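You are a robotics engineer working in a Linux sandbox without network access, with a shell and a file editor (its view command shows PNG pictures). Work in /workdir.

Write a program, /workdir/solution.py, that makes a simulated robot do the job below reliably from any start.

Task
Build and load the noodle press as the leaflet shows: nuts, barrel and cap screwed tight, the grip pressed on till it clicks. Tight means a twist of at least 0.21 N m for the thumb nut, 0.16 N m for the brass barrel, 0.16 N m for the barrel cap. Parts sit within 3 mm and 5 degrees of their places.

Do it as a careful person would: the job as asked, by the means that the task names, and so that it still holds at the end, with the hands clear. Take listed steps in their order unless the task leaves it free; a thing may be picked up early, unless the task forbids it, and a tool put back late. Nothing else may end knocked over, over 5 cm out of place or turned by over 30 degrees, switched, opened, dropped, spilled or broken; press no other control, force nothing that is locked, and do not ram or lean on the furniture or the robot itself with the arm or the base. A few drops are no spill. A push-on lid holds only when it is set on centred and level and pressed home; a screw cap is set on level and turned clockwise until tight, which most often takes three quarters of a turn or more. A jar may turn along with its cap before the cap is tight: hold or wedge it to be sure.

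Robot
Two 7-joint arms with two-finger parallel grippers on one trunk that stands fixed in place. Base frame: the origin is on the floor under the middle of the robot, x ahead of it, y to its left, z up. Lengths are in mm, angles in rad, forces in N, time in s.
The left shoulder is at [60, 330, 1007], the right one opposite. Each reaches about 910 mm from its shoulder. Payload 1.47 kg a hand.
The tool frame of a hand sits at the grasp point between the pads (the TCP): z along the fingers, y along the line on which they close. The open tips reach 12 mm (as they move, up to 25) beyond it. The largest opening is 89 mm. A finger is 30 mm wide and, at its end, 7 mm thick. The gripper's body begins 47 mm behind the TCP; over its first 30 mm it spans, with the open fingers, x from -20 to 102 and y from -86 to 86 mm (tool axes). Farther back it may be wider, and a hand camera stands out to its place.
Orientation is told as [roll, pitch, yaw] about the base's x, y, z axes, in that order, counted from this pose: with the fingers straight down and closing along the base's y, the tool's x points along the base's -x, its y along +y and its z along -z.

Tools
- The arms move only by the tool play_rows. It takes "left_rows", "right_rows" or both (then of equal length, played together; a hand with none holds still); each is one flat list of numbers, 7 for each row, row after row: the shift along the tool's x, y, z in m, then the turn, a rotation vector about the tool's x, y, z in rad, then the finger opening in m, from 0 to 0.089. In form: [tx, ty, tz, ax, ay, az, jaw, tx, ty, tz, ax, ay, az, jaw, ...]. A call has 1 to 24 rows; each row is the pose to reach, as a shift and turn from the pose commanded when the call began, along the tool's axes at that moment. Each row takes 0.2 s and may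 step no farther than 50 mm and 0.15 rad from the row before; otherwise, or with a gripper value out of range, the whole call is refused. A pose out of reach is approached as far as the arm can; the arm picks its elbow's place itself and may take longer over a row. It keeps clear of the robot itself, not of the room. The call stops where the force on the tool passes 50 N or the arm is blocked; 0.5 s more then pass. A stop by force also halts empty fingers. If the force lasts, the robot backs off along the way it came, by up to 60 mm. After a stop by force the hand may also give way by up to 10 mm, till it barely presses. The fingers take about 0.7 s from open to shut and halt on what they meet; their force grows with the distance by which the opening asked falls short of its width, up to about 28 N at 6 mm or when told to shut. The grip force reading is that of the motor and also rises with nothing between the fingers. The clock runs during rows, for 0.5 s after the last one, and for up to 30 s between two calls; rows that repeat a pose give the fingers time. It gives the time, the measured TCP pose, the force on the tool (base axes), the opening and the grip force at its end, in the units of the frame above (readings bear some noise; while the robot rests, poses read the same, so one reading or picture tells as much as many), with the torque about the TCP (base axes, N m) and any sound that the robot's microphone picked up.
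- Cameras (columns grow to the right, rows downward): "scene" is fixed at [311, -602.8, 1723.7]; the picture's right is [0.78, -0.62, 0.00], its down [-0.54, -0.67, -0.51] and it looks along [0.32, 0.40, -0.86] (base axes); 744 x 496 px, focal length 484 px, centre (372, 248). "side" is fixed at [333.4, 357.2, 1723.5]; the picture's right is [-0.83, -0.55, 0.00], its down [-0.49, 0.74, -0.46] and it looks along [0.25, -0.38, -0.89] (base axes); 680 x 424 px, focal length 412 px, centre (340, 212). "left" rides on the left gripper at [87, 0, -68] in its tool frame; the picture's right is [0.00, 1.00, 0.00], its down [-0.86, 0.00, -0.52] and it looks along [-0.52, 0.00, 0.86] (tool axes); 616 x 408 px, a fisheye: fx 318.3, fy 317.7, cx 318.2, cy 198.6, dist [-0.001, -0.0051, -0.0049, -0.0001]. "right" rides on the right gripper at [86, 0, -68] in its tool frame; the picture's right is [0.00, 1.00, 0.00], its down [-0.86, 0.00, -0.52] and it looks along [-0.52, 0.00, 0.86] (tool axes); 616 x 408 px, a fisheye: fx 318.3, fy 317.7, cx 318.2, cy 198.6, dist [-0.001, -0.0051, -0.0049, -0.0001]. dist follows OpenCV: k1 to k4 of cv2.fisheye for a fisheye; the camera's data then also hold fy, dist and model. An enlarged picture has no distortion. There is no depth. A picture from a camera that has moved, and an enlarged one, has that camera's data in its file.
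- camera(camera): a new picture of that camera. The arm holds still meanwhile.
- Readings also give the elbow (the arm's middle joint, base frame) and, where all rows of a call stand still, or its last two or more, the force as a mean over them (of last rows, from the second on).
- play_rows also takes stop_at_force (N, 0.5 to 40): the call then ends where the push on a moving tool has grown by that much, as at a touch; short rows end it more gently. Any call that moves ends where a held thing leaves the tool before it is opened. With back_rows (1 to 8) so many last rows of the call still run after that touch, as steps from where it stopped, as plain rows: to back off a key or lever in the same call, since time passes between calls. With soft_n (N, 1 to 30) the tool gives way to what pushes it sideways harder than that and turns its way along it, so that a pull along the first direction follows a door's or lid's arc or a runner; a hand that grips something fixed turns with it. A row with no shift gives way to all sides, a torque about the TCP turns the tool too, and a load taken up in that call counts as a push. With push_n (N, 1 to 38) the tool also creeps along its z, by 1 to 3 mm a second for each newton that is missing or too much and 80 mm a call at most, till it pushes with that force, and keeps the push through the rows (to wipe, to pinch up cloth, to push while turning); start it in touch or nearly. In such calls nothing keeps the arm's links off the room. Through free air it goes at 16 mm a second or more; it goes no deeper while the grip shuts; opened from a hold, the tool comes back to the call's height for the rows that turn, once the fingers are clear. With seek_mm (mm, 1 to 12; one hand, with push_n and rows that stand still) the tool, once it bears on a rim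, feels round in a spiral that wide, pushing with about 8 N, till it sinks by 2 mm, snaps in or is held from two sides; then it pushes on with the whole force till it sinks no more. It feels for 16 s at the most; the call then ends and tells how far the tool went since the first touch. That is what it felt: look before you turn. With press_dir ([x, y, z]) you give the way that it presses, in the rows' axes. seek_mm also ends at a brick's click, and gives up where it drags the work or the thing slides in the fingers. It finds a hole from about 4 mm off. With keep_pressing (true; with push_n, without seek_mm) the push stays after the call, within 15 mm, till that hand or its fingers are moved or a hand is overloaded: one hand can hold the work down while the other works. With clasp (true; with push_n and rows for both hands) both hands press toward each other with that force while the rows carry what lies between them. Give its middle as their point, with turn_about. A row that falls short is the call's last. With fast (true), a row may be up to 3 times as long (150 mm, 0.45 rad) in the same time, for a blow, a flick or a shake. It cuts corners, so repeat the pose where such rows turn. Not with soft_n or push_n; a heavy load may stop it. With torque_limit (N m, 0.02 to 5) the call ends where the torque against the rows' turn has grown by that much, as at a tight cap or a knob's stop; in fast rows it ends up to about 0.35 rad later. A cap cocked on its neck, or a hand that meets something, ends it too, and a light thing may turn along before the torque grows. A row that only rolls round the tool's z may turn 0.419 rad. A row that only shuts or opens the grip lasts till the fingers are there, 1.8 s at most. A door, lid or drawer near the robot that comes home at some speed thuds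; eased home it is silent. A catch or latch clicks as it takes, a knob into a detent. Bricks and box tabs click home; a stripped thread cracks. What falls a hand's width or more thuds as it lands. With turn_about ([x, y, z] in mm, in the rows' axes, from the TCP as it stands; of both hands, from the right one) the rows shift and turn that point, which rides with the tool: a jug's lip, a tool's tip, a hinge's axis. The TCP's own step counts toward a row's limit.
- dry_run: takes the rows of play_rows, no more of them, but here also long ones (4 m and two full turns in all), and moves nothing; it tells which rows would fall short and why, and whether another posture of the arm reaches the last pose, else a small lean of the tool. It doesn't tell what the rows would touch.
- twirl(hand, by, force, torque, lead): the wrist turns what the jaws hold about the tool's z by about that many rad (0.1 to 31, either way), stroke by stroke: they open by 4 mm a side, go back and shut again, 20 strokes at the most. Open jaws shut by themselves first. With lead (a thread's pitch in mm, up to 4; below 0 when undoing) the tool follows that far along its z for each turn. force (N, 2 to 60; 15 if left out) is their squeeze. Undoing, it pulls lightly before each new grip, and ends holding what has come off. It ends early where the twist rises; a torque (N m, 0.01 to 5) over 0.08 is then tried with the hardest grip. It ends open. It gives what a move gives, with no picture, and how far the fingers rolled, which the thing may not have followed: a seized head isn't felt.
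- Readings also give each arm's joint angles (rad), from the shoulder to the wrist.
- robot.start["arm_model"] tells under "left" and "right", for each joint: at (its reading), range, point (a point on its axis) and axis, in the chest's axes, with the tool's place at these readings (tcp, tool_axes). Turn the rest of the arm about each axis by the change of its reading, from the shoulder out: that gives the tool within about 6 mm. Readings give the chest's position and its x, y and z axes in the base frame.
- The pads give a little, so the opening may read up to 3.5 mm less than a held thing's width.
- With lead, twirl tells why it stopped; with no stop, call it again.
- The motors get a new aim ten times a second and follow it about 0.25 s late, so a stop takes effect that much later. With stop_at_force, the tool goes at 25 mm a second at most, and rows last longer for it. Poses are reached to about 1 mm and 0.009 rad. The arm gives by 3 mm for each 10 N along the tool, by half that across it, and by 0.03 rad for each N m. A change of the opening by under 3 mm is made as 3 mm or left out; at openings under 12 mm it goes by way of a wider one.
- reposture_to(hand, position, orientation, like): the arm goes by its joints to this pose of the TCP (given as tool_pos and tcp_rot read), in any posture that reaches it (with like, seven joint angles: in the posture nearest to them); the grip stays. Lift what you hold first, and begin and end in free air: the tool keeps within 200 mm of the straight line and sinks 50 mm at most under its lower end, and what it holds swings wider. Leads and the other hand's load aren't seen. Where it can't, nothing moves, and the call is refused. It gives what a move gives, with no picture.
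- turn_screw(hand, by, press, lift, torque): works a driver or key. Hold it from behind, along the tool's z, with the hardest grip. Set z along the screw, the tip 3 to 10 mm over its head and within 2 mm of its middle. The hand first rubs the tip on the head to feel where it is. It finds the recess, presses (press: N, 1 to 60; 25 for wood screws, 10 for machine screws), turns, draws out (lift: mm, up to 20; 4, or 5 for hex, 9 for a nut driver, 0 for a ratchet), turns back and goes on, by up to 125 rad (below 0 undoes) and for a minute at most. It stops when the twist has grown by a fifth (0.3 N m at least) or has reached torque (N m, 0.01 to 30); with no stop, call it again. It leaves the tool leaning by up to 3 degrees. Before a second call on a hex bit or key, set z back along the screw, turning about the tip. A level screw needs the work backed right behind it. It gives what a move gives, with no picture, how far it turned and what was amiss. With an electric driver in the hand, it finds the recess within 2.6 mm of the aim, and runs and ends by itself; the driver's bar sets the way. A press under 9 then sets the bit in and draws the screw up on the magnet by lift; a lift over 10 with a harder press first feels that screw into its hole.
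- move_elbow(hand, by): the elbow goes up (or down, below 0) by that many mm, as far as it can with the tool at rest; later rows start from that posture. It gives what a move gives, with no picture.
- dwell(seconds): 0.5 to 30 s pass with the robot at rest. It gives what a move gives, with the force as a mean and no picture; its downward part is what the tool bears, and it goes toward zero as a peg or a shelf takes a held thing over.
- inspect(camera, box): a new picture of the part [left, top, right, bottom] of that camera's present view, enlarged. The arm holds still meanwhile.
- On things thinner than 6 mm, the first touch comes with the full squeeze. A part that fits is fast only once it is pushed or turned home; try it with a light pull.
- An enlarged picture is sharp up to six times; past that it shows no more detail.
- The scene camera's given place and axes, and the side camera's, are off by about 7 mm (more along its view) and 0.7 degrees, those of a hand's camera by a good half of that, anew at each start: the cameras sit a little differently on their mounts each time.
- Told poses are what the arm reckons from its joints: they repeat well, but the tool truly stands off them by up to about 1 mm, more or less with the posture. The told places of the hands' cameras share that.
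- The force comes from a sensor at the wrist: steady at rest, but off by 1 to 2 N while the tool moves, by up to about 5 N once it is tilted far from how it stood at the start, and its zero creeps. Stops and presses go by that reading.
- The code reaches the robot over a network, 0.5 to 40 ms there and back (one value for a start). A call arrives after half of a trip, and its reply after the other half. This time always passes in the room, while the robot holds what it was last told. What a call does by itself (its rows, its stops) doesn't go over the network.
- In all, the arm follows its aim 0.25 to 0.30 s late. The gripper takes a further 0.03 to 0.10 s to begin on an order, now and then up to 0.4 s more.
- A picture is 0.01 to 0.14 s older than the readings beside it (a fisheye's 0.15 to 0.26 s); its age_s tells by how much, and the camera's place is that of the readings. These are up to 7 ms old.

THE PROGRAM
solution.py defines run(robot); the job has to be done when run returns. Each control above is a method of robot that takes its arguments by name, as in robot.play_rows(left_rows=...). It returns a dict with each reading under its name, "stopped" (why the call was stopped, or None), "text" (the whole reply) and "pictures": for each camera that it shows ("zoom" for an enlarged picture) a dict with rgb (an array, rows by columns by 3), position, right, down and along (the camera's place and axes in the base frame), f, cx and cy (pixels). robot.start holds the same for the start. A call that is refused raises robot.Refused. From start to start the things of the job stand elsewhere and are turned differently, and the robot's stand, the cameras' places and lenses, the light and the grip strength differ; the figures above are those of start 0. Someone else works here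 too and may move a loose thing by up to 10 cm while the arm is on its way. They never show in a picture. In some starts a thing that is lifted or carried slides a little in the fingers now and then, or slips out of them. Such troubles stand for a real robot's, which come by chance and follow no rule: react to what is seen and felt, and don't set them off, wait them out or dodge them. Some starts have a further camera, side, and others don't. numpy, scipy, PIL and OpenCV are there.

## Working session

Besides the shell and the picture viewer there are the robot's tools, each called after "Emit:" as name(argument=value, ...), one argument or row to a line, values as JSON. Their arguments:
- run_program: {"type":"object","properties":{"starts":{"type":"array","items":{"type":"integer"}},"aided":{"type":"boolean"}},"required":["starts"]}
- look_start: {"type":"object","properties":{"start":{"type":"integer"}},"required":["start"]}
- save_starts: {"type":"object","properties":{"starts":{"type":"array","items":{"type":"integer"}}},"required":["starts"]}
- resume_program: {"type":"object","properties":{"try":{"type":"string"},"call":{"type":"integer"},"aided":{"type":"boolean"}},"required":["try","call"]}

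Start 0 reads:
time_s: 0.0
left_tool_pos: [384.8, 73.1, 1096.4]
left_tcp_rot: [0.0, 0.0, 0.0]
left_ft_force: [0.0, 0.0, 0.0]
left_torque: [0.0, 0.0, 0.0]
left_finger_gap: 88.8
left_gripper_force: 0.1
left_joint angles: [0.812, -0.216, -0.126, 1.897, -0.028, 1.457, -2.447]
left_elbow: [56.7, 342.9, 1303.9]
right_tool_pos: [336.1, -200.7, 1141.5]
right_tcp_rot: [0.0, 0.0, 0.001]
right_ft_force: [0.0, 0.0, 0.0]
right_torque: [0.0, 0.0, 0.0]
right_finger_gap: 88.8
right_gripper_force: 0.1
right_joint angles: [1.122, -0.628, -0.429, 2.03, -0.25, 1.693, -2.407]
right_elbow: [22.1, -459.9, 1272.0]
chest position: [0.0, -0.0, 1007.1]
chest axes: [[1.0, 0.0, 0.0], [0.0, 1.0, 0.0], [0.0, 0.0, 1.0]]
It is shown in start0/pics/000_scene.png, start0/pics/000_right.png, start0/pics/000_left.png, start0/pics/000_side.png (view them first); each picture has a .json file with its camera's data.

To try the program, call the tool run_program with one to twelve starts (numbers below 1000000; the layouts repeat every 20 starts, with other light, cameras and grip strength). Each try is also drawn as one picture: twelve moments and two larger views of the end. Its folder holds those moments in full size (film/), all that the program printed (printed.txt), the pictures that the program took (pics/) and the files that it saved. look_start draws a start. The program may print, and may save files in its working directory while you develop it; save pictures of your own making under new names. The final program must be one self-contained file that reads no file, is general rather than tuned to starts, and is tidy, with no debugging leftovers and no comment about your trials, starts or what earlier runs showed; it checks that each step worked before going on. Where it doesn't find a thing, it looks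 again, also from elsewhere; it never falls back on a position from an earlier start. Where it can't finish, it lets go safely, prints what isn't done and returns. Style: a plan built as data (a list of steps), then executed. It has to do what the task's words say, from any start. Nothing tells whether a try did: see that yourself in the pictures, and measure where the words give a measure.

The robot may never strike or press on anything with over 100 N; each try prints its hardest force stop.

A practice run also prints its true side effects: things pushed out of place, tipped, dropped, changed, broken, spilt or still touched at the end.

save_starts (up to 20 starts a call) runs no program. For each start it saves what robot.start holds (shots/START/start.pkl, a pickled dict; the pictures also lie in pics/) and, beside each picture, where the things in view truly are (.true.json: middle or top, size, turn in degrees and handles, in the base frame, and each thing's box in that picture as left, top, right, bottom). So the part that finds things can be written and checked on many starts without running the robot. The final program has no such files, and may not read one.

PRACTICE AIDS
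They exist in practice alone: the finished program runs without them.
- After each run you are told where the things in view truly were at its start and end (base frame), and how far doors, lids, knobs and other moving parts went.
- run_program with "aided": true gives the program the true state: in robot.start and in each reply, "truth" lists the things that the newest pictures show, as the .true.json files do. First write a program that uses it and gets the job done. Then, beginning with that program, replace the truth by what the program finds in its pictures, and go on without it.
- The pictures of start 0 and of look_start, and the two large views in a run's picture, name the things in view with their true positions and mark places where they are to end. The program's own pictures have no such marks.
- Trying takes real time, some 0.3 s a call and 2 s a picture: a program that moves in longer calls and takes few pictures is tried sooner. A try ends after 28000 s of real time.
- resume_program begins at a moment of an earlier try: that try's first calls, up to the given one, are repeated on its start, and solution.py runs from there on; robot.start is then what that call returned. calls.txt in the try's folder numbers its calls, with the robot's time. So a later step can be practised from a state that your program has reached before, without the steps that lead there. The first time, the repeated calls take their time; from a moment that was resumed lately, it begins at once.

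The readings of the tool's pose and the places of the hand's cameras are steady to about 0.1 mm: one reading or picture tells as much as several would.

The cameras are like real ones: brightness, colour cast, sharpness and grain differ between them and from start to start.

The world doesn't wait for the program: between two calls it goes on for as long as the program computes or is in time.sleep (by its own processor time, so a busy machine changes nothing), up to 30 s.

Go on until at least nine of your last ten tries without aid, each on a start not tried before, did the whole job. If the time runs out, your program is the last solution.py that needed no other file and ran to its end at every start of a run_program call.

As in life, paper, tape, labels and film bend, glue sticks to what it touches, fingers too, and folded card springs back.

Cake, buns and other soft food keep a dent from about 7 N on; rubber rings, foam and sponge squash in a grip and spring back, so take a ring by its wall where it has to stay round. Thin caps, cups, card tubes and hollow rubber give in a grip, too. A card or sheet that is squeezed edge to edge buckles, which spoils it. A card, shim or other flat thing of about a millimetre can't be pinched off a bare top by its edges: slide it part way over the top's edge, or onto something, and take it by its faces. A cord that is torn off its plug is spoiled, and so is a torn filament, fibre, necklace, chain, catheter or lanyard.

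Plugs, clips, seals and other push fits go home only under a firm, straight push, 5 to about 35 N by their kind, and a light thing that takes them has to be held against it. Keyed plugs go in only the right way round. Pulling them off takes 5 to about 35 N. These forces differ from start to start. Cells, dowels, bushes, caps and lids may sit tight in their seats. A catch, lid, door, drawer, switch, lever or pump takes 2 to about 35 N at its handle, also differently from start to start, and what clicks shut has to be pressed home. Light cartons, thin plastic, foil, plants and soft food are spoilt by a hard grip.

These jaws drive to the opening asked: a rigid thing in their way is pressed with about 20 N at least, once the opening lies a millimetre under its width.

```bash
cd /workdir; ls -laR . | head -50; nproc; free -g; python3 -c "import cv2, scipy, numpy; print(cv2.__version__, scipy.__version__, numpy.__version__)"; pip list 2>/dev/null | head -60
```

```text
.:
total 16
drwxr-xr-x  4 agent agent 4096 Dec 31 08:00 .
drwxr-xr-x 22 root  root  4096 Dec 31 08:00 ..
drwxr-xr-x  2 agent agent 4096 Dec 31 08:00 pics
drwxr-xr-x  3 agent agent 4096 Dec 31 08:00 start0

./pics:
total 8
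drwxr-xr-x 2 agent agent 4096 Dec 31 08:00 .
drwxr-xr-x 4 agent agent 4096 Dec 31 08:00 ..

./start0:
total 12
drwxr-xr-x 3 agent agent 4096 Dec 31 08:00 .
drwxr-xr-x 4 agent agent 4096 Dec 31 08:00 ..
drwxr-xr-x 2 agent agent 4096 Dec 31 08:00 pics

./start0/pics:
total 1708
drwxr-xr-x 2 agent agent   4096 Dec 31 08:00 .
drwxr-xr-x 3 agent agent   4096 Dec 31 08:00 ..
-rw-r--r-- 1 agent agent    271 Jan  1  1970 000_left.json
-rw-r--r-- 1 agent agent 371304 Jan  1  1970 000_left.png
-rw-r--r-- 1 agent agent    270 Jan  1  1970 000_right.json
-rw-r--r-- 1 agent agent 308351 Jan  1  1970 000_right.png
-rw-r--r-- 1 agent agent    195 Jan  1  1970 000_scene.json
-rw-r--r-- 1 agent agent 603246 Jan  1  1970 000_scene.png
-rw-r--r-- 1 agent agent    195 Jan  1  1970 000_side.json
-rw-r--r-- 1 agent agent 433287 Jan  1  1970 000_side.png
2
               total        used        free      shared  buff/cache   available
Mem:               3           0           3           0           0           3
Swap:              0           0           0
4.12.0 1.16.1 2.3.5
```

View /workdir/start0/pics/000_scene.png

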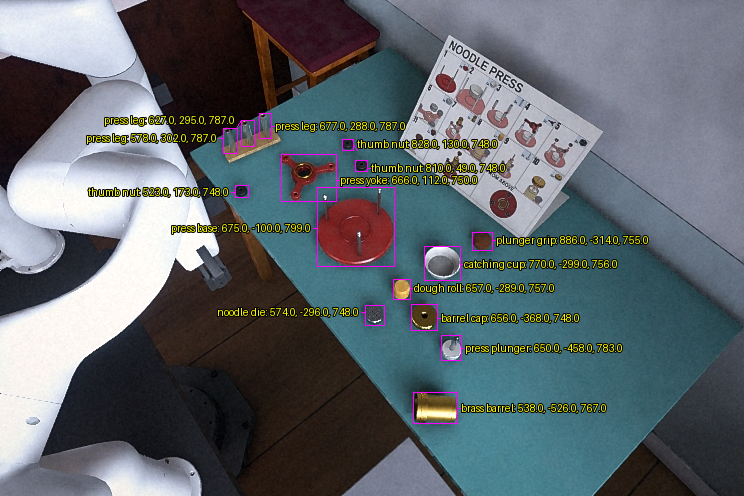

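View /workdir/start0/pics/000_right.png

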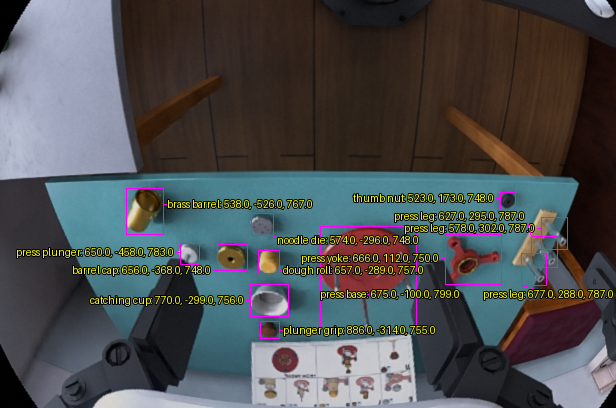

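View /workdir/start0/pics/000_left.png

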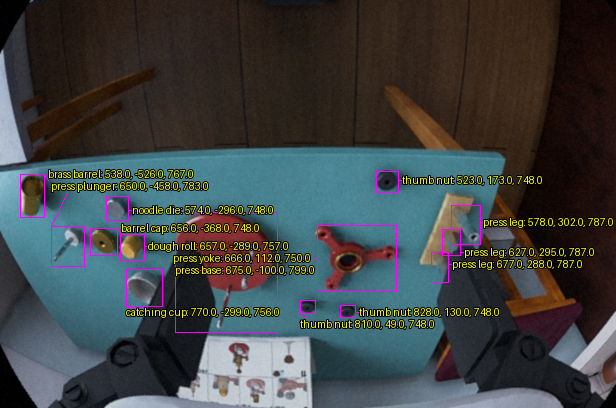

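View /workdir/start0/pics/000_side.png

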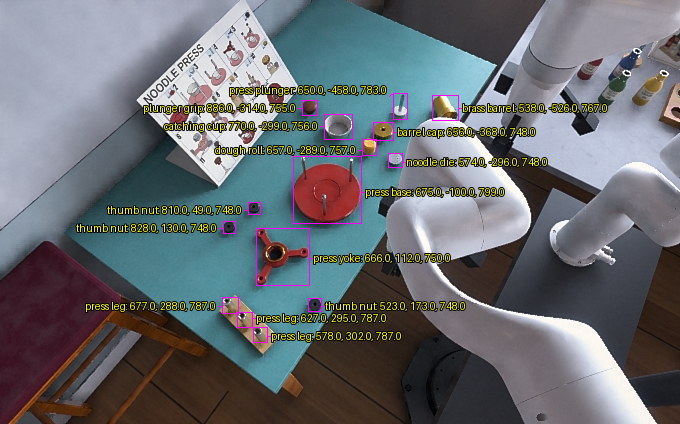

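Emit:
save_starts(
  starts=[0,1,2,3,4,5,6,7,8,9,10,11,12,13,14,15,16,17,18,19],
)

```text
shots/0: start.pkl, pics/000_scene.true.json, pics/000_right.true.json, pics/000_left.true.json, pics/000_side.true.json
shots/1: start.pkl, pics/000_scene.true.json, pics/000_right.true.json, pics/000_left.true.json, pics/000_side.true.json
shots/2: start.pkl, pics/000_scene.true.json, pics/000_right.true.json, pics/000_left.true.json, pics/000_side.true.json
shots/3: start.pkl, pics/000_scene.true.json, pics/000_right.true.json, pics/000_left.true.json, pics/000_side.true.json
shots/4: start.pkl, pics/000_scene.true.json, pics/000_right.true.json, pics/000_left.true.json, pics/000_side.true.json
shots/5: start.pkl, pics/000_scene.true.json, pics/000_right.true.json, pics/000_left.true.json, pics/000_side.true.json
shots/6: start.pkl, pics/000_scene.true.json, pics/000_right.true.json, pics/000_left.true.json, pics/000_side.true.json
shots/7: start.pkl, pics/000_scene.true.json, pics/000_right.true.json, pics/000_left.true.json, pics/000_side.true.json
shots/8: start.pkl, pics/000_scene.true.json, pics/000_right.true.json, pics/000_left.true.json, pics/000_side.true.json
shots/9: start.pkl, pics/000_scene.true.json, pics/000_right.true.json, pics/000_left.true.json, pics/000_side.true.json
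shots/10: start.pkl, pics/000_scene.true.json, pics/000_right.true.json, pics/000_left.true.json, pics/000_side.true.json
shots/11: start.pkl, pics/000_scene.true.json, pics/000_right.true.json, pics/000_left.true.json, pics/000_side.true.json
shots/12: start.pkl, pics/000_scene.true.json, pics/000_right.true.json, pics/000_left.true.json, pics/000_side.true.json
shots/13: start.pkl, pics/000_scene.true.json, pics/000_right.true.json, pics/000_left.true.json, pics/000_side.true.json
shots/14: start.pkl, pics/000_scene.true.json, pics/000_right.true.json, pics/000_left.true.json, pics/000_side.true.json
shots/15: start.pkl, pics/000_scene.true.json, pics/000_right.true.json, pics/000_left.true.json, pics/000_side.true.json
shots/16: start.pkl, pics/000_scene.true.json, pics/000_right.true.json, pics/000_left.true.json, pics/000_side.true.json
shots/17: start.pkl, pics/000_scene.true.json, pics/000_right.true.json, pics/000_left.true.json, pics/000_side.true.json
shots/18: start.pkl, pics/000_scene.true.json, pics/000_right.true.json, pics/000_left.true.json, pics/000_side.true.json
shots/19: start.pkl, pics/000_scene.true.json, pics/000_right.true.json, pics/000_left.true.json, pics/000_side.true.json
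```

```bash
cd /workdir; cat start0/pics/*.json; ls -R shots | head -40; cat shots/0/pics/*scene.true.json
```

```text
{"position": [298.7, 73.4, 1163.5], "right": [-0.0021, 1.0, -0.0012], "down": [0.8558, 0.0024, 0.5174], "along": [0.5174, 0.0001, -0.8558], "f": 318.3, "cx": 318.2, "cy": 198.6, "fy": 317.7, "dist": [-0.001, -0.0051, -0.0049, -0.0001], "model": "fisheye", "age_s": 0.188}{"position": [249.1, -200.3, 1208.9], "right": [-0.0024, 1.0, -0.0015], "down": [0.8563, 0.0028, 0.5165], "along": [0.5166, 0.0, -0.8563], "f": 318.3, "cx": 318.2, "cy": 198.6, "fy": 317.7, "dist": [-0.001, -0.0051, -0.0049, -0.0001], "model": "fisheye", "age_s": 0.203}{"position": [311.0, -602.8, 1723.7], "right": [0.7807, -0.6249, 0.0], "down": [-0.537, -0.6708, -0.5116], "along": [0.3197, 0.3994, -0.8592], "f": 484.5, "cx": 372.0, "cy": 248.0, "age_s": 0.12}{"position": [333.4, 357.2, 1723.5], "right": [-0.8341, -0.5516, 0.0], "down": [-0.4897, 0.7407, -0.46], "along": [0.2537, -0.3837, -0.8879], "f": 411.8, "cx": 340.0, "cy": 212.0, "age_s": 0.118}shots:
0
1
10
11
12
13
14
15
16
17
18
19
2
3
4
5
6
7
8
9

shots/0:
pics
start.pkl

shots/0/pics:
000_left.json
000_left.png
000_left.true.json
000_right.json
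000_right.png
000_right.true.json
000_scene.json
000_scene.png
000_scene.true.json
000_side.json
000_side.png
000_side.true.json

{"time_s": 0.0, "things": [{"name": "press base", "centre": [675.0, -100.0, 799.0], "size": [184.0, 184.0, 118.0], "yaw": -90.0, "tilt": 0, "foot_top_z": [740.0, 858.0], "box": [317, 187, 394, 266]}, {"name": "catching cup", "centre": [770.0, -299.0, 756.0], "size": [82.0, 80.0, 31.0], "yaw": -97.0, "tilt": 0, "foot_top_z": [740.0, 771.0], "box": [424, 246, 460, 280]}, {"name": "press yoke", "centre": [666.0, 112.0, 750.0], "size": [150.0, 133.0, 20.0], "yaw": 128.0, "tilt": 0, "foot_top_z": [740.0, 760.0], "box": [281, 154, 336, 201]}, {"name": "press leg", "centre": [578.0, 302.0, 787.0], "size": [18.0, 18.0, 75.0], "yaw": -98.0, "tilt": 0, "foot_top_z": [750.0, 825.0], "box": [223, 128, 237, 153]}, {"name": "press leg", "centre": [627.0, 295.0, 787.0], "size": [18.0, 18.0, 75.0], "yaw": -98.0, "tilt": 0, "foot_top_z": [750.0, 825.0], "box": [241, 120, 254, 146]}, {"name": "press leg", "centre": [677.0, 288.0, 787.0], "size": [18.0, 18.0, 75.0], "yaw": -98.0, "tilt": 0, "foot_top_z": [750.0, 825.0], "box": [259, 113, 271, 138]}, {"name": "noodle die", "centre": [574.0, -296.0, 748.0], "size": [40.0, 40.0, 16.0], "yaw": -30.0, "tilt": 0, "foot_top_z": [740.0, 756.0], "box": [365, 305, 384, 325]}, {"name": "dough roll", "centre": [657.0, -289.0, 757.0], "size": [37.0, 37.0, 35.0], "yaw": -127.0, "tilt": 0, "foot_top_z": [740.0, 775.0], "box": [393, 279, 410, 299]}, {"name": "press plunger", "centre": [650.0, -458.0, 783.0], "size": [40.0, 40.0, 87.0], "yaw": 67.0, "tilt": 0, "foot_top_z": [740.0, 827.0], "box": [441, 335, 461, 360]}, {"name": "thumb nut", "centre": [810.0, 49.0, 748.0], "size": [30.0, 30.0, 16.0], "yaw": -130.0, "tilt": 0, "foot_top_z":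 [740.0, 756.0], "box": [355, 160, 367, 171]}, {"name": "thumb nut", "centre": [523.0, 173.0, 748.0], "size": [30.0, 30.0, 16.0], "yaw": -12.0, "tilt": 0, "foot_top_z": [740.0, 756.0], "box": [235, 185, 248, 197]}, {"name": "thumb nut", "centre": [828.0, 130.0, 748.0], "size": [30.0, 30.0, 16.0], "yaw": 9.0, "tilt": 0, "foot_top_z": [740.0, 756.0], "box": [342, 139, 353, 150]}, {"name": "brass barrel", "centre": [538.0, -526.0, 767.0], "size": [56.0, 56.0, 75.0], "yaw": -42.0, "tilt": 94, "foot_top_z": [736.0, 797.0], "box": [413, 392, 457, 423]}, {"name": "barrel cap", "centre": [656.0, -368.0, 748.0], "size": [56.0, 56.0, 16.0], "yaw": -159.0, "tilt": 0, "foot_top_z": [740.0, 756.0], "box": [411, 304, 437, 330]}, {"name": "plunger grip", "centre": [886.0, -314.0, 755.0], "size": [44.0, 44.0, 31.0], "yaw": -43.0, "tilt": 0, "foot_top_z": [740.0, 771.0], "box": [472, 232, 492, 250]}]}
```

```bash
cd /workdir; cat > solution.py <<'EOF'
import numpy as np
def run(robot):
    print(robot.start.keys())
    print(robot.start["text"])
    print(robot.start["arm_model"])
    print([m for m in dir(robot)])
    r=robot.inspect(camera="scene", box=[395,30,610,240])
    print(r["text"])
    for b in ([420,40,520,140],[490,80,600,180],[395,90,500,190],[460,140,570,240]):
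        r=robot.inspect(camera="scene", box=b)
    print({k:(v if k!='rgb' else v.shape) for k,v in r['pictures']['zoom'].items()})
EOF
python3 - <<'EOF'
import json,glob
for s in range(20):
    th={}
    for f in glob.glob(f'shots/{s}/pics/*.true.json'):
        for t in json.load(open(f))['things']:
            th[(t['name'],tuple(t['centre']))]=t
    print('start',s,len(th))
    for k in sorted(th):
        t=th[k]; print('   ',t['name'],t['centre'],t['size'],t['yaw'],t['tilt'],t['foot_top_z'])
    if s>=4: break
EOF
python3 - <<'EOF'
from PIL import Image
for k in range(0,20,6):
    ims=[Image.open(f'/workdir/shots/{s}/pics/000_scene.png') for s in range(k,min(20,k+6))]
    W=max(i.width for i in ims);H=max(i.height for i in ims)
    M=Image.new('RGB',(W*2,H*3))
    for j,i in enumerate(ims): M.paste(i,((j%2)*W,(j//2)*H))
    M.save(f'/tmp/m{k}.png'); print([i.size for i in ims])
EOF
```

```text
start 0 15
    barrel cap [656.0, -368.0, 748.0] [56.0, 56.0, 16.0] -159.0 0 [740.0, 756.0]
    brass barrel [538.0, -526.0, 767.0] [56.0, 56.0, 75.0] -42.0 94 [736.0, 797.0]
    catching cup [770.0, -299.0, 756.0] [82.0, 80.0, 31.0] -97.0 0 [740.0, 771.0]
    dough roll [657.0, -289.0, 757.0] [37.0, 37.0, 35.0] -127.0 0 [740.0, 775.0]
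    noodle die [574.0, -296.0, 748.0] [40.0, 40.0, 16.0] -30.0 0 [740.0, 756.0]
    plunger grip [886.0, -314.0, 755.0] [44.0, 44.0, 31.0] -43.0 0 [740.0, 771.0]
    press base [675.0, -100.0, 799.0] [184.0, 184.0, 118.0] -90.0 0 [740.0, 858.0]
    press leg [578.0, 302.0, 787.0] [18.0, 18.0, 75.0] -98.0 0 [750.0, 825.0]
    press leg [627.0, 295.0, 787.0] [18.0, 18.0, 75.0] -98.0 0 [750.0, 825.0]
    press leg [677.0, 288.0, 787.0] [18.0, 18.0, 75.0] -98.0 0 [750.0, 825.0]
    press plunger [650.0, -458.0, 783.0] [40.0, 40.0, 87.0] 67.0 0 [740.0, 827.0]
    press yoke [666.0, 112.0, 750.0] [150.0, 133.0, 20.0] 128.0 0 [740.0, 760.0]
    thumb nut [523.0, 173.0, 748.0] [30.0, 30.0, 16.0] -12.0 0 [740.0, 756.0]
    thumb nut [810.0, 49.0, 748.0] [30.0, 30.0, 16.0] -130.0 0 [740.0, 756.0]
    thumb nut [828.0, 130.0, 748.0] [30.0, 30.0, 16.0] 9.0 0 [740.0, 756.0]
start 1 15
    barrel cap [46.0, -660.0, 748.0] [56.0, 56.0, 16.0] -152.0 0 [740.0, 756.0]
    brass barrel [323.0, -669.0, 767.0] [56.0, 56.0, 75.0] 12.0 94 [736.0, 797.0]
    catching cup [598.0, -573.0, 756.0] [82.0, 80.0, 31.0] 46.0 0 [740.0, 771.0]
    dough roll [484.0, -682.0, 757.0] [37.0, 37.0, 35.0] -113.0 0 [740.0, 775.0]
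    noodle die [567.0, -303.0, 748.0] [40.0, 40.0, 16.0] -176.0 0 [740.0, 756.0]
    plunger grip [135.0, -760.0, 755.0] [44.0, 44.0, 31.0] -110.0 0 [740.0, 771.0]
    press base [422.0, -503.0, 799.0] [184.0, 184.0, 118.0] -131.0 0 [740.0, 858.0]
    press leg [704.0, -201.0, 787.0] [18.0, 18.0, 75.0] -132.0 0 [750.0, 825.0]
    press leg [741.0, -234.0, 787.0] [18.0, 18.0, 75.0] -132.0 0 [750.0, 825.0]
    press leg [779.0, -267.0, 787.0] [18.0, 18.0, 75.0] -132.0 0 [750.0, 825.0]
    press plunger [345.0, -785.0, 783.0] [40.0, 40.0, 87.0] -135.0 0 [740.0, 827.0]
    press yoke [698.0, -447.0, 750.0] [150.0, 133.0, 20.0] 149.0 0 [740.0, 760.0]
    thumb nut [458.0, -321.0, 748.0] [30.0, 30.0, 16.0] -163.0 0 [740.0, 756.0]
    thumb nut [549.0, -399.0, 748.0] [30.0, 30.0, 16.0] 56.0 0 [740.0, 756.0]
    thumb nut [623.0, -171.0, 748.0] [30.0, 30.0, 16.0] -30.0 0 [740.0, 756.0]
start 2 15
    barrel cap [826.0, -140.0, 748.0] [56.0, 56.0, 16.0] -158.0 0 [740.0, 756.0]
    brass barrel [602.0, -467.0, 767.0] [56.0, 56.0, 75.0] 11.0 94 [736.0, 797.0]
    catching cup [794.0, -339.0, 756.0] [82.0, 80.0, 31.0] -130.0 0 [740.0, 771.0]
    dough roll [789.0, -450.0, 757.0] [37.0, 37.0, 35.0] -126.0 0 [740.0, 775.0]
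    noodle die [543.0, -101.0, 748.0] [40.0, 40.0, 16.0] -107.0 0 [740.0, 756.0]
    plunger grip [649.0, -596.0, 755.0] [44.0, 44.0, 31.0] 130.0 0 [740.0, 771.0]
    press base [675.0, -150.0, 799.0] [184.0, 184.0, 118.0] -90.0 0 [740.0, 858.0]
    press leg [616.0, 245.0, 787.0] [18.0, 18.0, 75.0] -80.0 0 [750.0, 825.0]
    press leg [665.0, 253.0, 787.0] [18.0, 18.0, 75.0] -80.0 0 [750.0, 825.0]
    press leg [714.0, 262.0, 787.0] [18.0, 18.0, 75.0] -80.0 0 [750.0, 825.0]
    press plunger [534.0, -304.0, 783.0] [40.0, 40.0, 87.0] 137.0 0 [740.0, 827.0]
    press yoke [703.0, 67.0, 750.0] [150.0, 133.0, 20.0] -81.0 0 [740.0, 760.0]
    thumb nut [517.0, 251.0, 748.0] [30.0, 30.0, 16.0] -116.0 0 [740.0, 756.0]
    thumb nut [544.0, 109.0, 748.0] [30.0, 30.0, 16.0] 155.0 0 [740.0, 756.0]
    thumb nut [549.0, 51.0, 748.0] [30.0, 30.0, 16.0] -28.0 0 [740.0, 756.0]
start 3 15
    barrel cap [551.0, -287.0, 748.0] [56.0, 56.0, 16.0] -52.0 0 [740.0, 756.0]
    brass barrel [749.0, -411.0, 767.0] [56.0, 56.0, 75.0] 98.0 94 [736.0, 797.0]
    catching cup [763.0, -239.0, 756.0] [82.0, 80.0, 31.0] 6.0 0 [740.0, 771.0]
    dough roll [658.0, -410.0, 757.0] [37.0, 37.0, 35.0] 57.0 0 [740.0, 775.0]
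    noodle die [781.0, -325.0, 748.0] [40.0, 40.0, 16.0] -166.0 0 [740.0, 756.0]
    plunger grip [547.0, -377.0, 755.0] [44.0, 44.0, 31.0] -113.0 0 [740.0, 771.0]
    press base [662.0, -65.0, 799.0] [184.0, 184.0, 118.0] 89.0 0 [740.0, 858.0]
    press leg [644.0, 350.0, 787.0] [18.0, 18.0, 75.0] -118.0 0 [750.0, 825.0]
    press leg [688.0, 326.0, 787.0] [18.0, 18.0, 75.0] -118.0 0 [750.0, 825.0]
    press leg [732.0, 302.0, 787.0] [18.0, 18.0, 75.0] -118.0 0 [750.0, 825.0]
    press plunger [660.0, -302.0, 783.0] [40.0, 40.0, 87.0] -159.0 0 [740.0, 827.0]
    press yoke [693.0, 160.0, 750.0] [150.0, 133.0, 20.0] -90.0 0 [740.0, 760.0]
    thumb nut [591.0, 208.0, 748.0] [30.0, 30.0, 16.0] 115.0 0 [740.0, 756.0]
    thumb nut [793.0, 77.0, 748.0] [30.0, 30.0, 16.0] -91.0 0 [740.0, 756.0]
    thumb nut [847.0, -59.0, 748.0] [30.0, 30.0, 16.0] 8.0 0 [740.0, 756.0]
start 4 16
    barrel cap [548.0, -241.0, 748.0] [56.0, 56.0, 16.0] -66.0 0 [740.0, 756.0]
    brass barrel [647.0, -288.0, 767.0] [56.0, 56.0, 75.0] 156.0 94 [736.0, 797.0]
    catching cup [832.0, -230.0, 756.0] [82.0, 80.0, 31.0] 72.0 0 [740.0, 771.0]
    dough roll [555.0, -361.0, 757.0] [37.0, 37.0, 35.0] 16.0 0 [740.0, 775.0]
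    noodle die [543.0, -76.0, 748.0] [40.0, 40.0, 16.0] 69.0 0 [740.0, 756.0]
    peg board [663.0, 338.0, 754.0] [50.0, 150.0, 28.0] -103.0 0 [740.0, 768.0]
    plunger grip [768.0, -426.0, 755.0] [44.0, 44.0, 31.0] -24.0 0 [740.0, 771.0]
    press base [687.0, -43.0, 799.0] [184.0, 184.0, 118.0] -1.0 0 [740.0, 858.0]
    press leg [615.0, 349.0, 787.0] [18.0, 18.0, 75.0] -103.0 0 [750.0, 825.0]
    press leg [663.0, 338.0, 787.0] [18.0, 18.0, 75.0] -103.0 0 [750.0, 825.0]
    press leg [712.0, 327.0, 787.0] [18.0, 18.0, 75.0] -103.0 0 [750.0, 825.0]
    press plunger [570.0, -476.0, 783.0] [40.0, 40.0, 87.0] -154.0 0 [740.0, 827.0]
    press yoke [808.0, 165.0, 750.0] [150.0, 133.0, 20.0] -118.0 0 [740.0, 760.0]
    thumb nut [544.0, 299.0, 748.0] [30.0, 30.0, 16.0] -39.0 0 [740.0, 756.0]
    thumb nut [546.0, 20.0, 748.0] [30.0, 30.0, 16.0] -77.0 0 [740.0, 756.0]
    thumb nut [837.0, 314.0, 748.0] [30.0, 30.0, 16.0] -41.0 0 [740.0, 756.0]
[(744, 496), (744, 496), (744, 496), (744, 496), (744, 496), (744, 496)]
[(744, 496), (744, 496), (744, 496), (744, 496), (744, 496), (744, 496)]
[(744, 496), (744, 496), (744, 496), (744, 496), (744, 496), (744, 496)]
[(744, 496), (744, 496)]
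```

Emit:
run_program(
  starts=[0],
  aided=true,
)

```text
start 0: the program ran to its end; ended at 0 s after 5 calls; force stops 0; side effects: none; picture: runs/002_start0/film.png
truly, at the start (base frame, mm): press base middle [675.0, -100.0, 799.0], turned -90.0 degrees; catching cup middle [770.0, -299.0, 756.0], turned -97.0 degrees; press yoke middle [666.0, 112.0, 750.0], turned 128.0 degrees; press leg middle [578.0, 302.0, 787.0], turned -98.0 degrees; press leg middle [627.0, 295.0, 787.0], turned -98.0 degrees; press leg middle [677.0, 288.0, 787.0], turned -98.0 degrees; noodle die middle [574.0, -296.0, 748.0], turned -30.0 degrees; dough roll middle [657.0, -289.0, 757.0], turned -127.0 degrees; press plunger middle [650.0, -458.0, 783.0], turned 67.0 degrees; thumb nut middle [810.0, 49.0, 748.0], turned -130.0 degrees; thumb nut middle [523.0, 173.0, 748.0], turned -12.0 degrees; thumb nut middle [828.0, 130.0, 748.0], turned 9.0 degrees; brass barrel middle [538.0, -526.0, 767.0], turned -42.0 degrees; barrel cap middle [656.0, -368.0, 748.0], turned -159.0 degrees; plunger grip middle [886.0, -314.0, 755.0], turned -43.0 degrees
truly, at the end (base frame, mm): press base middle [675.0, -100.0, 799.0], turned -90.0 degrees; catching cup middle [770.0, -299.0, 756.0], turned -97.0 degrees; press yoke middle [666.0, 112.0, 750.0], turned 128.0 degrees; press leg middle [578.0, 302.0, 787.0], turned -98.0 degrees; press leg middle [627.0, 295.0, 787.0], turned -98.0 degrees; press leg middle [677.0, 288.0, 787.0], turned -98.0 degrees; noodle die middle [574.0, -296.0, 748.0], turned -30.0 degrees; dough roll middle [657.0, -289.0, 757.0], turned -127.0 degrees; press plunger middle [650.0, -458.0, 783.0], turned 67.0 degrees; thumb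 nut middle [810.0, 49.0, 748.0], turned -130.0 degrees; thumb nut middle [523.0, 173.0, 748.0], turned -12.0 degrees; thumb nut middle [828.0, 130.0, 748.0], turned 9.0 degrees; brass barrel middle [538.0, -526.0, 767.0], turned -42.0 degrees; barrel cap middle [656.0, -368.0, 748.0], turned -159.0 degrees; plunger grip middle [886.0, -314.0, 755.0], turned -43.0 degrees
-0.25, 1.693, -2.407]
right_elbow: [22.1, -459.9, 1272.0]
chest position: [0.0, -0.0, 1007.1]
chest axes: [[1.0, 0.0, 0.0], [0.0, 1.0, 0.0], [0.0, 0.0, 1.0]]
{'left': {'at': [0.81228, -0.21607, -0.12479, 1.89735, -0.02705, 1.45787, -2.44748], 'range': [[-3.05433, 3.05433], [-2.02458, 2.05949], [-3.05433, 3.05433], [-0.05236, 3.15905], [-3.05433, 3.05433], [-1.65806, 3.10669], [-3.05433, 3.05433]], 'point': [[60.0, 330.0, 0.0], [60.0, 330.0, 0.0], [16.8, 375.6, 286.2], [56.6, 343.1, 297.4], [326.3, 121.7, 336.0], [326.3, 121.7, 336.0], [384.8, 73.1, 239.1]], 'axis': [[0.0, 0.0, -1.0], [0.7258, 0.6879, 0.0], [0.1474, -0.1556, -0.9768], [0.6365, 0.7708, -0.0267], [-0.7643, 0.6351, 0.1119], [0.6391, 0.7691, 0.0002], [-0.0007, 0.0003, 1.0]], 'slides': [False, False, False, False, False, False, False], 'tcp': [385.0, 73.1, 89.3], 'tool_axes': [[-1.0, -0.0008, -0.0007], [-0.0008, 1.0, -0.0003], [0.0007, -0.0003, -1.0]]}, 'right': {'at': [1.1226, -0.62797, -0.42953, 2.02895, -0.24923, 1.69279, -2.40611], 'range': [[-3.05433, 3.05433], [-2.02458, 2.05949], [-3.05433, 3.05433], [-0.05236, 3.15905], [-3.05433, 3.05433], [-1.65806, 3.10669], [-3.05433, 3.05433]], 'point': [[60.0, -330.0, 0.0], [60.0, -330.0, 0.0], [-14.6, -485.1, 237.1], [21.8, -459.8, 265.1], [279.7, -251.6, 381.2], [279.7, -251.6, 381.2], [336.0, -200.6, 284.2]], 'axis': [[0.0, 0.0, 1.0], [-0.9012, 0.4334, 0.0], [-0.2546, -0.5295, 0.8092], [-0.6733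, 0.6977, 0.2447], [0.7351, 0.667, 0.1212], [-0.6719, 0.7406, -0.0001], [-0.0003, -0.0005, -1.0]], 'slides': [False, False, False, False, False, False, False], 'tcp': [335.9, -200.7, 134.4], 'tool_axes': [[-1.0, -0.0013, 0.0003], [-0.0013, 1.0, -0.0005], [-0.0003, -0.0005, -1.0]]}}
['Refused', '__class__', '__copy__', '__deepcopy__', '__delattr__', '__dict__', '__dir__', '__doc__', '__eq__', '__firstlineno__', '__format__', '__ge__', '__getattr__', '__getattribute__', '__getstate__', '__gt__', '__hash__', '__init__', '__init_subclass__', '__le__', '__lt__', '__module__', '__ne__', '__new__', '__reduce__', '__reduce_ex__', '__repr__', '__setattr__', '__sizeof__', '__static_attributes__', '__str__', '__subclasshook__', '__weakref__', '_answer', '_n', 'start']
2.36 times; it has an f, cx and cy of its own
{'position': array([ 311. , -602.8, 1723.7]), 'right': array([ 0.7807, -0.6249,  0.    ]), 'down': array([-0.537 , -0.6708, -0.5116]), 'along': array([ 0.3197,  0.3994, -0.8592]), 'f': 2403.2, 'cx': -337.3, 'cy': 535.7, 'age_s': 0.116, 'rgb': (496, 744, 3)}
```

```bash
cd /workdir; ls -R runs/002_start0; head -c 1500 runs/002_start0/printed.txt; cat runs/002_start0/calls.txt
```

```text
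runs/002_start0:
calls.txt
film
film.png
pics
printed.txt
solution.py

runs/002_start0/film:
00_0s.png
01_0s.png
02_0s.png
03_0s.png
04_0s.png
05_0s.png
06_0s.png
07_0s.png
08_0s.png
09_0s.png
10_0s.png
11_0s.png

runs/002_start0/pics:
000_left.json
000_left.png
000_right.json
000_right.png
000_scene.json
000_scene.png
000_side.json
000_side.png
001_zoom.json
001_zoom.png
002_zoom.json
002_zoom.png
003_zoom.json
003_zoom.png
004_zoom.json
004_zoom.png
005_zoom.json
005_zoom.png
dict_keys(['stopped', 'text', 'time_s', 'left_tool_pos', 'left_tcp_rot', 'left_ft_force', 'left_torque', 'left_finger_gap', 'left_gripper_force', 'left_joint angles', 'left_elbow', 'right_tool_pos', 'right_tcp_rot', 'right_ft_force', 'right_torque', 'right_finger_gap', 'right_gripper_force', 'right_joint angles', 'right_elbow', 'chest position', 'chest axes', 'truth', 'pictures', 'arm_model'])
time_s: 0.0
left_tool_pos: [384.8, 73.1, 1096.4]
left_tcp_rot: [0.0, 0.0, 0.0]
left_ft_force: [0.0, 0.0, 0.0]
left_torque: [0.0, 0.0, 0.0]
left_finger_gap: 88.8
left_gripper_force: 0.1
left_joint angles: [0.812, -0.216, -0.126, 1.897, -0.028, 1.457, -2.447]
left_elbow: [56.7, 342.9, 1303.9]
right_tool_pos: [336.1, -200.7, 1141.5]
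right_tcp_rot: [0.0, 0.0, 0.001]
right_ft_force: [0.0, 0.0, 0.0]
right_torque: [0.0, 0.0, 0.0]
right_finger_gap: 88.8
right_gripper_force: 0.1
right_joint angles: [1.122, -0.628, -0.429, 2.03, -0.25, 1.693, -2.407]
right_elbow: [22.1, -459.9, 1272.0]
chest position: [0.0, -0.0, 1007.1]
chest axes: [[1.0, 0.0, 0.0], [0.0, 1.0, 0.0], [0.0, 0.0, 1.0]]
{'left': {'at': [0.81228, -0.21607, -0.12479, 1.89735, -0.02705, 1.45787, -2.44748], 'range': [[-3.05433, 3.05433], [-2.02458, 2.05949], [-3.05433, 3.05433], [-0.05236, 3.15905], [-3.05433, 3.05433], [-1.65806, 3.10669], [-3.05433, 3.05433]], 'point': [[60.0, 330.0, 0.0], [60.0, 330.0, 0.0], [16.8, 375.6, 286.2], [56.6, 343.1, 297.4], [326.3, 121.7, 336.0], [326.3, 121.7, 336.0], [384.8, 73.1, 239.1]], 'axis': [[0.0,1 0.1 s inspect
2 0.1 s inspect
3 0.1 s inspect
4 0.1 s inspect
5 0.1 s inspect
```

View /tmp/m0.png

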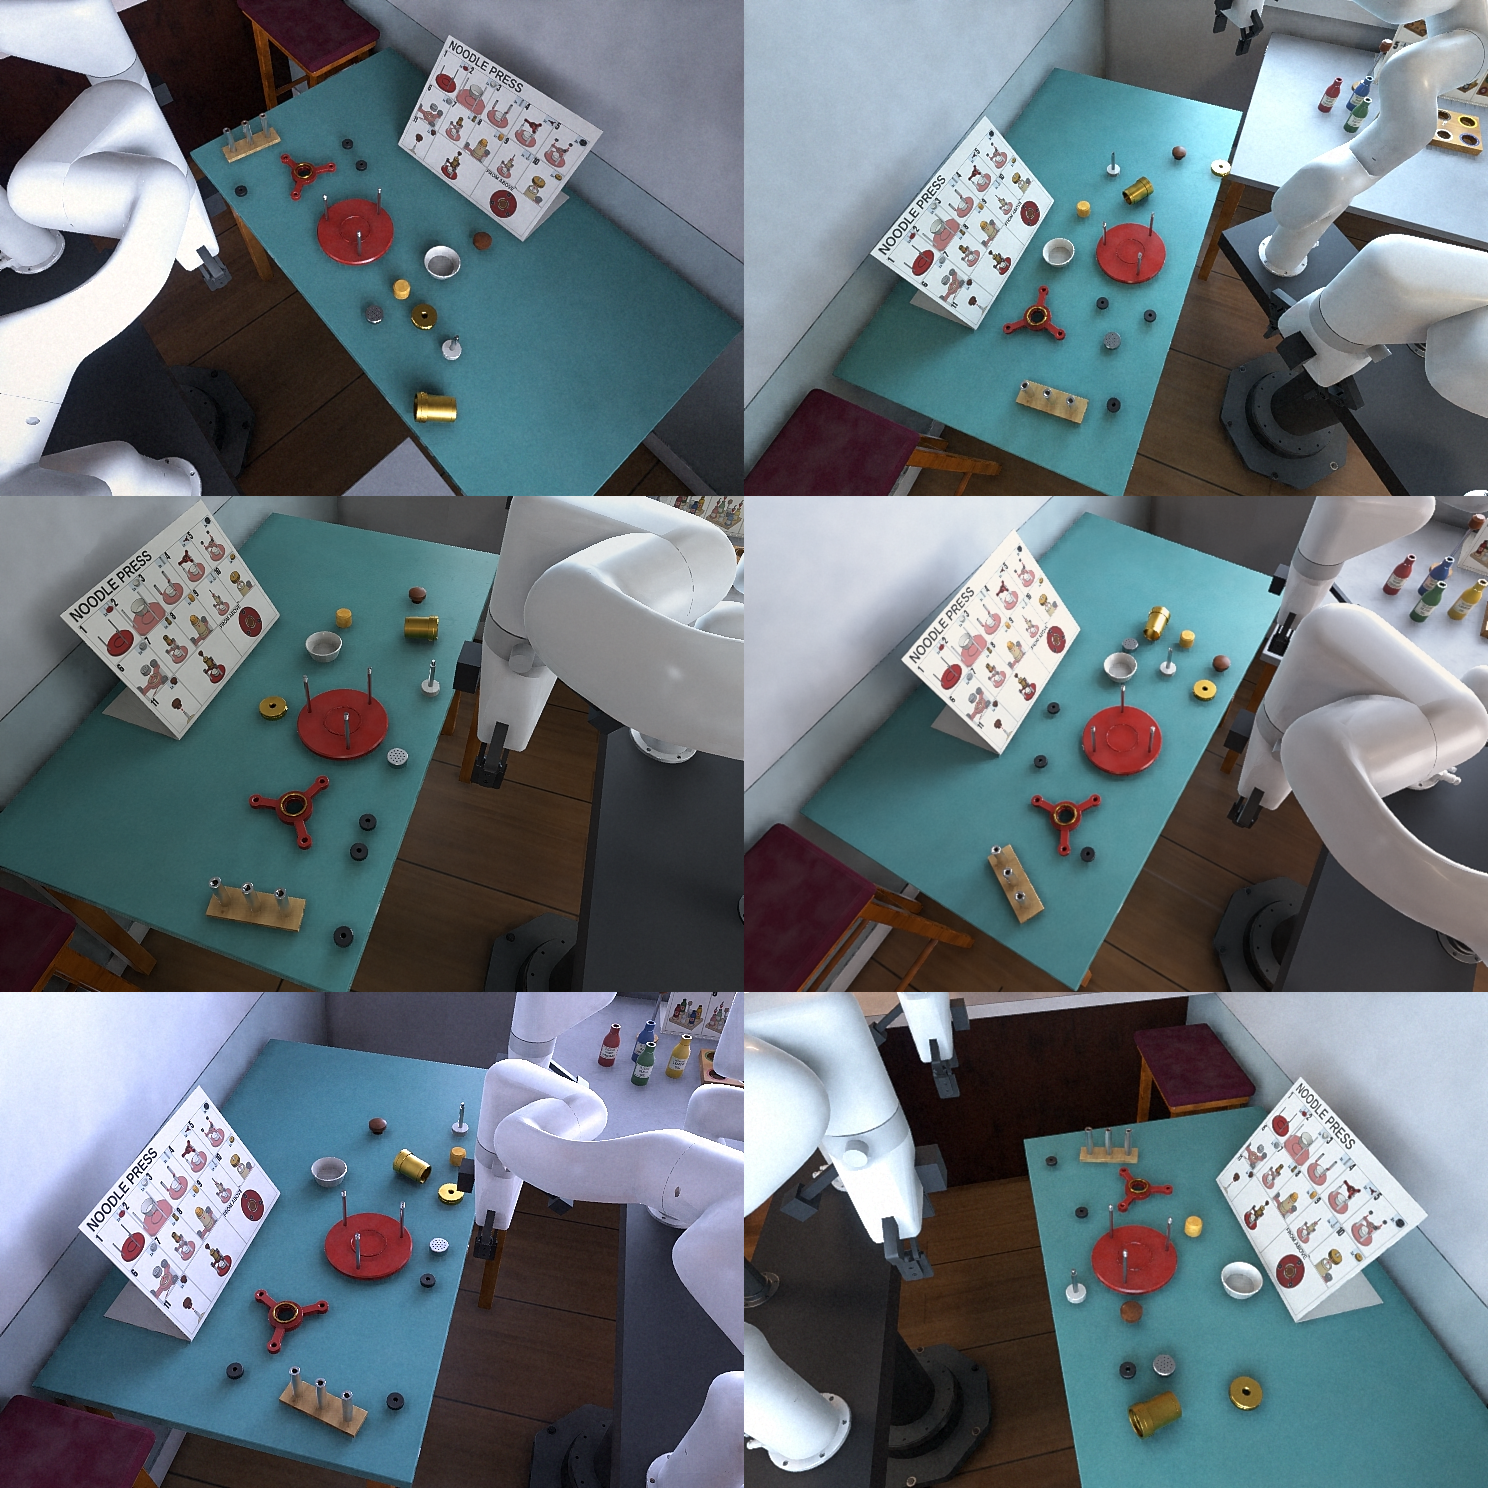

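View /workdir/runs/002_start0/pics/001_zoom.png

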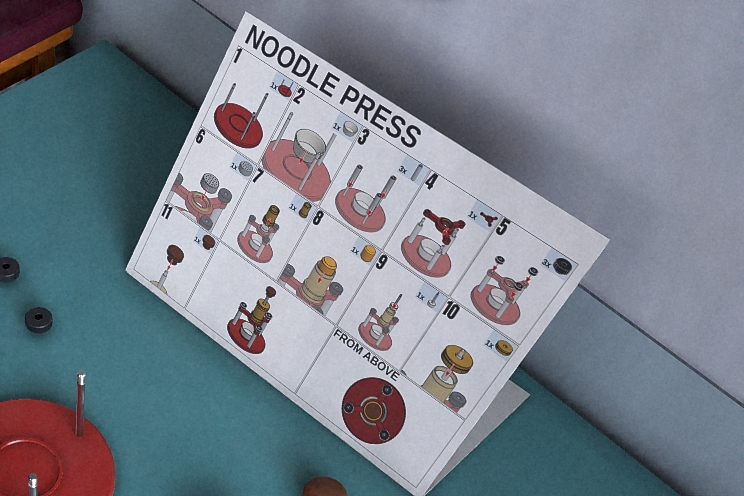

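```bash
cd /workdir; mkdir -p dev; cat > dev/mont.py <<'EOF'
import sys
from PIL import Image, ImageDraw
# usage: mont.py out cols scale files...
out=sys.argv[1]; cols=int(sys.argv[2]); sc=float(sys.argv[3]); fs=sys.argv[4:]
ims=[Image.open(f).convert('RGB') for f in fs]
ims=[i.resize((int(i.width*sc),int(i.height*sc)),Image.LANCZOS) for i in ims]
W=max(i.width for i in ims);H=max(i.height for i in ims)
rows=(len(ims)+cols-1)//cols
M=Image.new('RGB',(W*cols,H*rows))
for j,i in enumerate(ims):
    ImageDraw.Draw(i).text((2,2),fs[j].split('/')[-1],fill=(255,255,0))
    M.paste(i,((j%cols)*W,(j//cols)*H))
M.save(out)
EOF
python3 dev/mont.py /tmp/a.png 2 1 runs/002_start0/pics/00[2-5]_zoom.png
```

```text
(no output)
```

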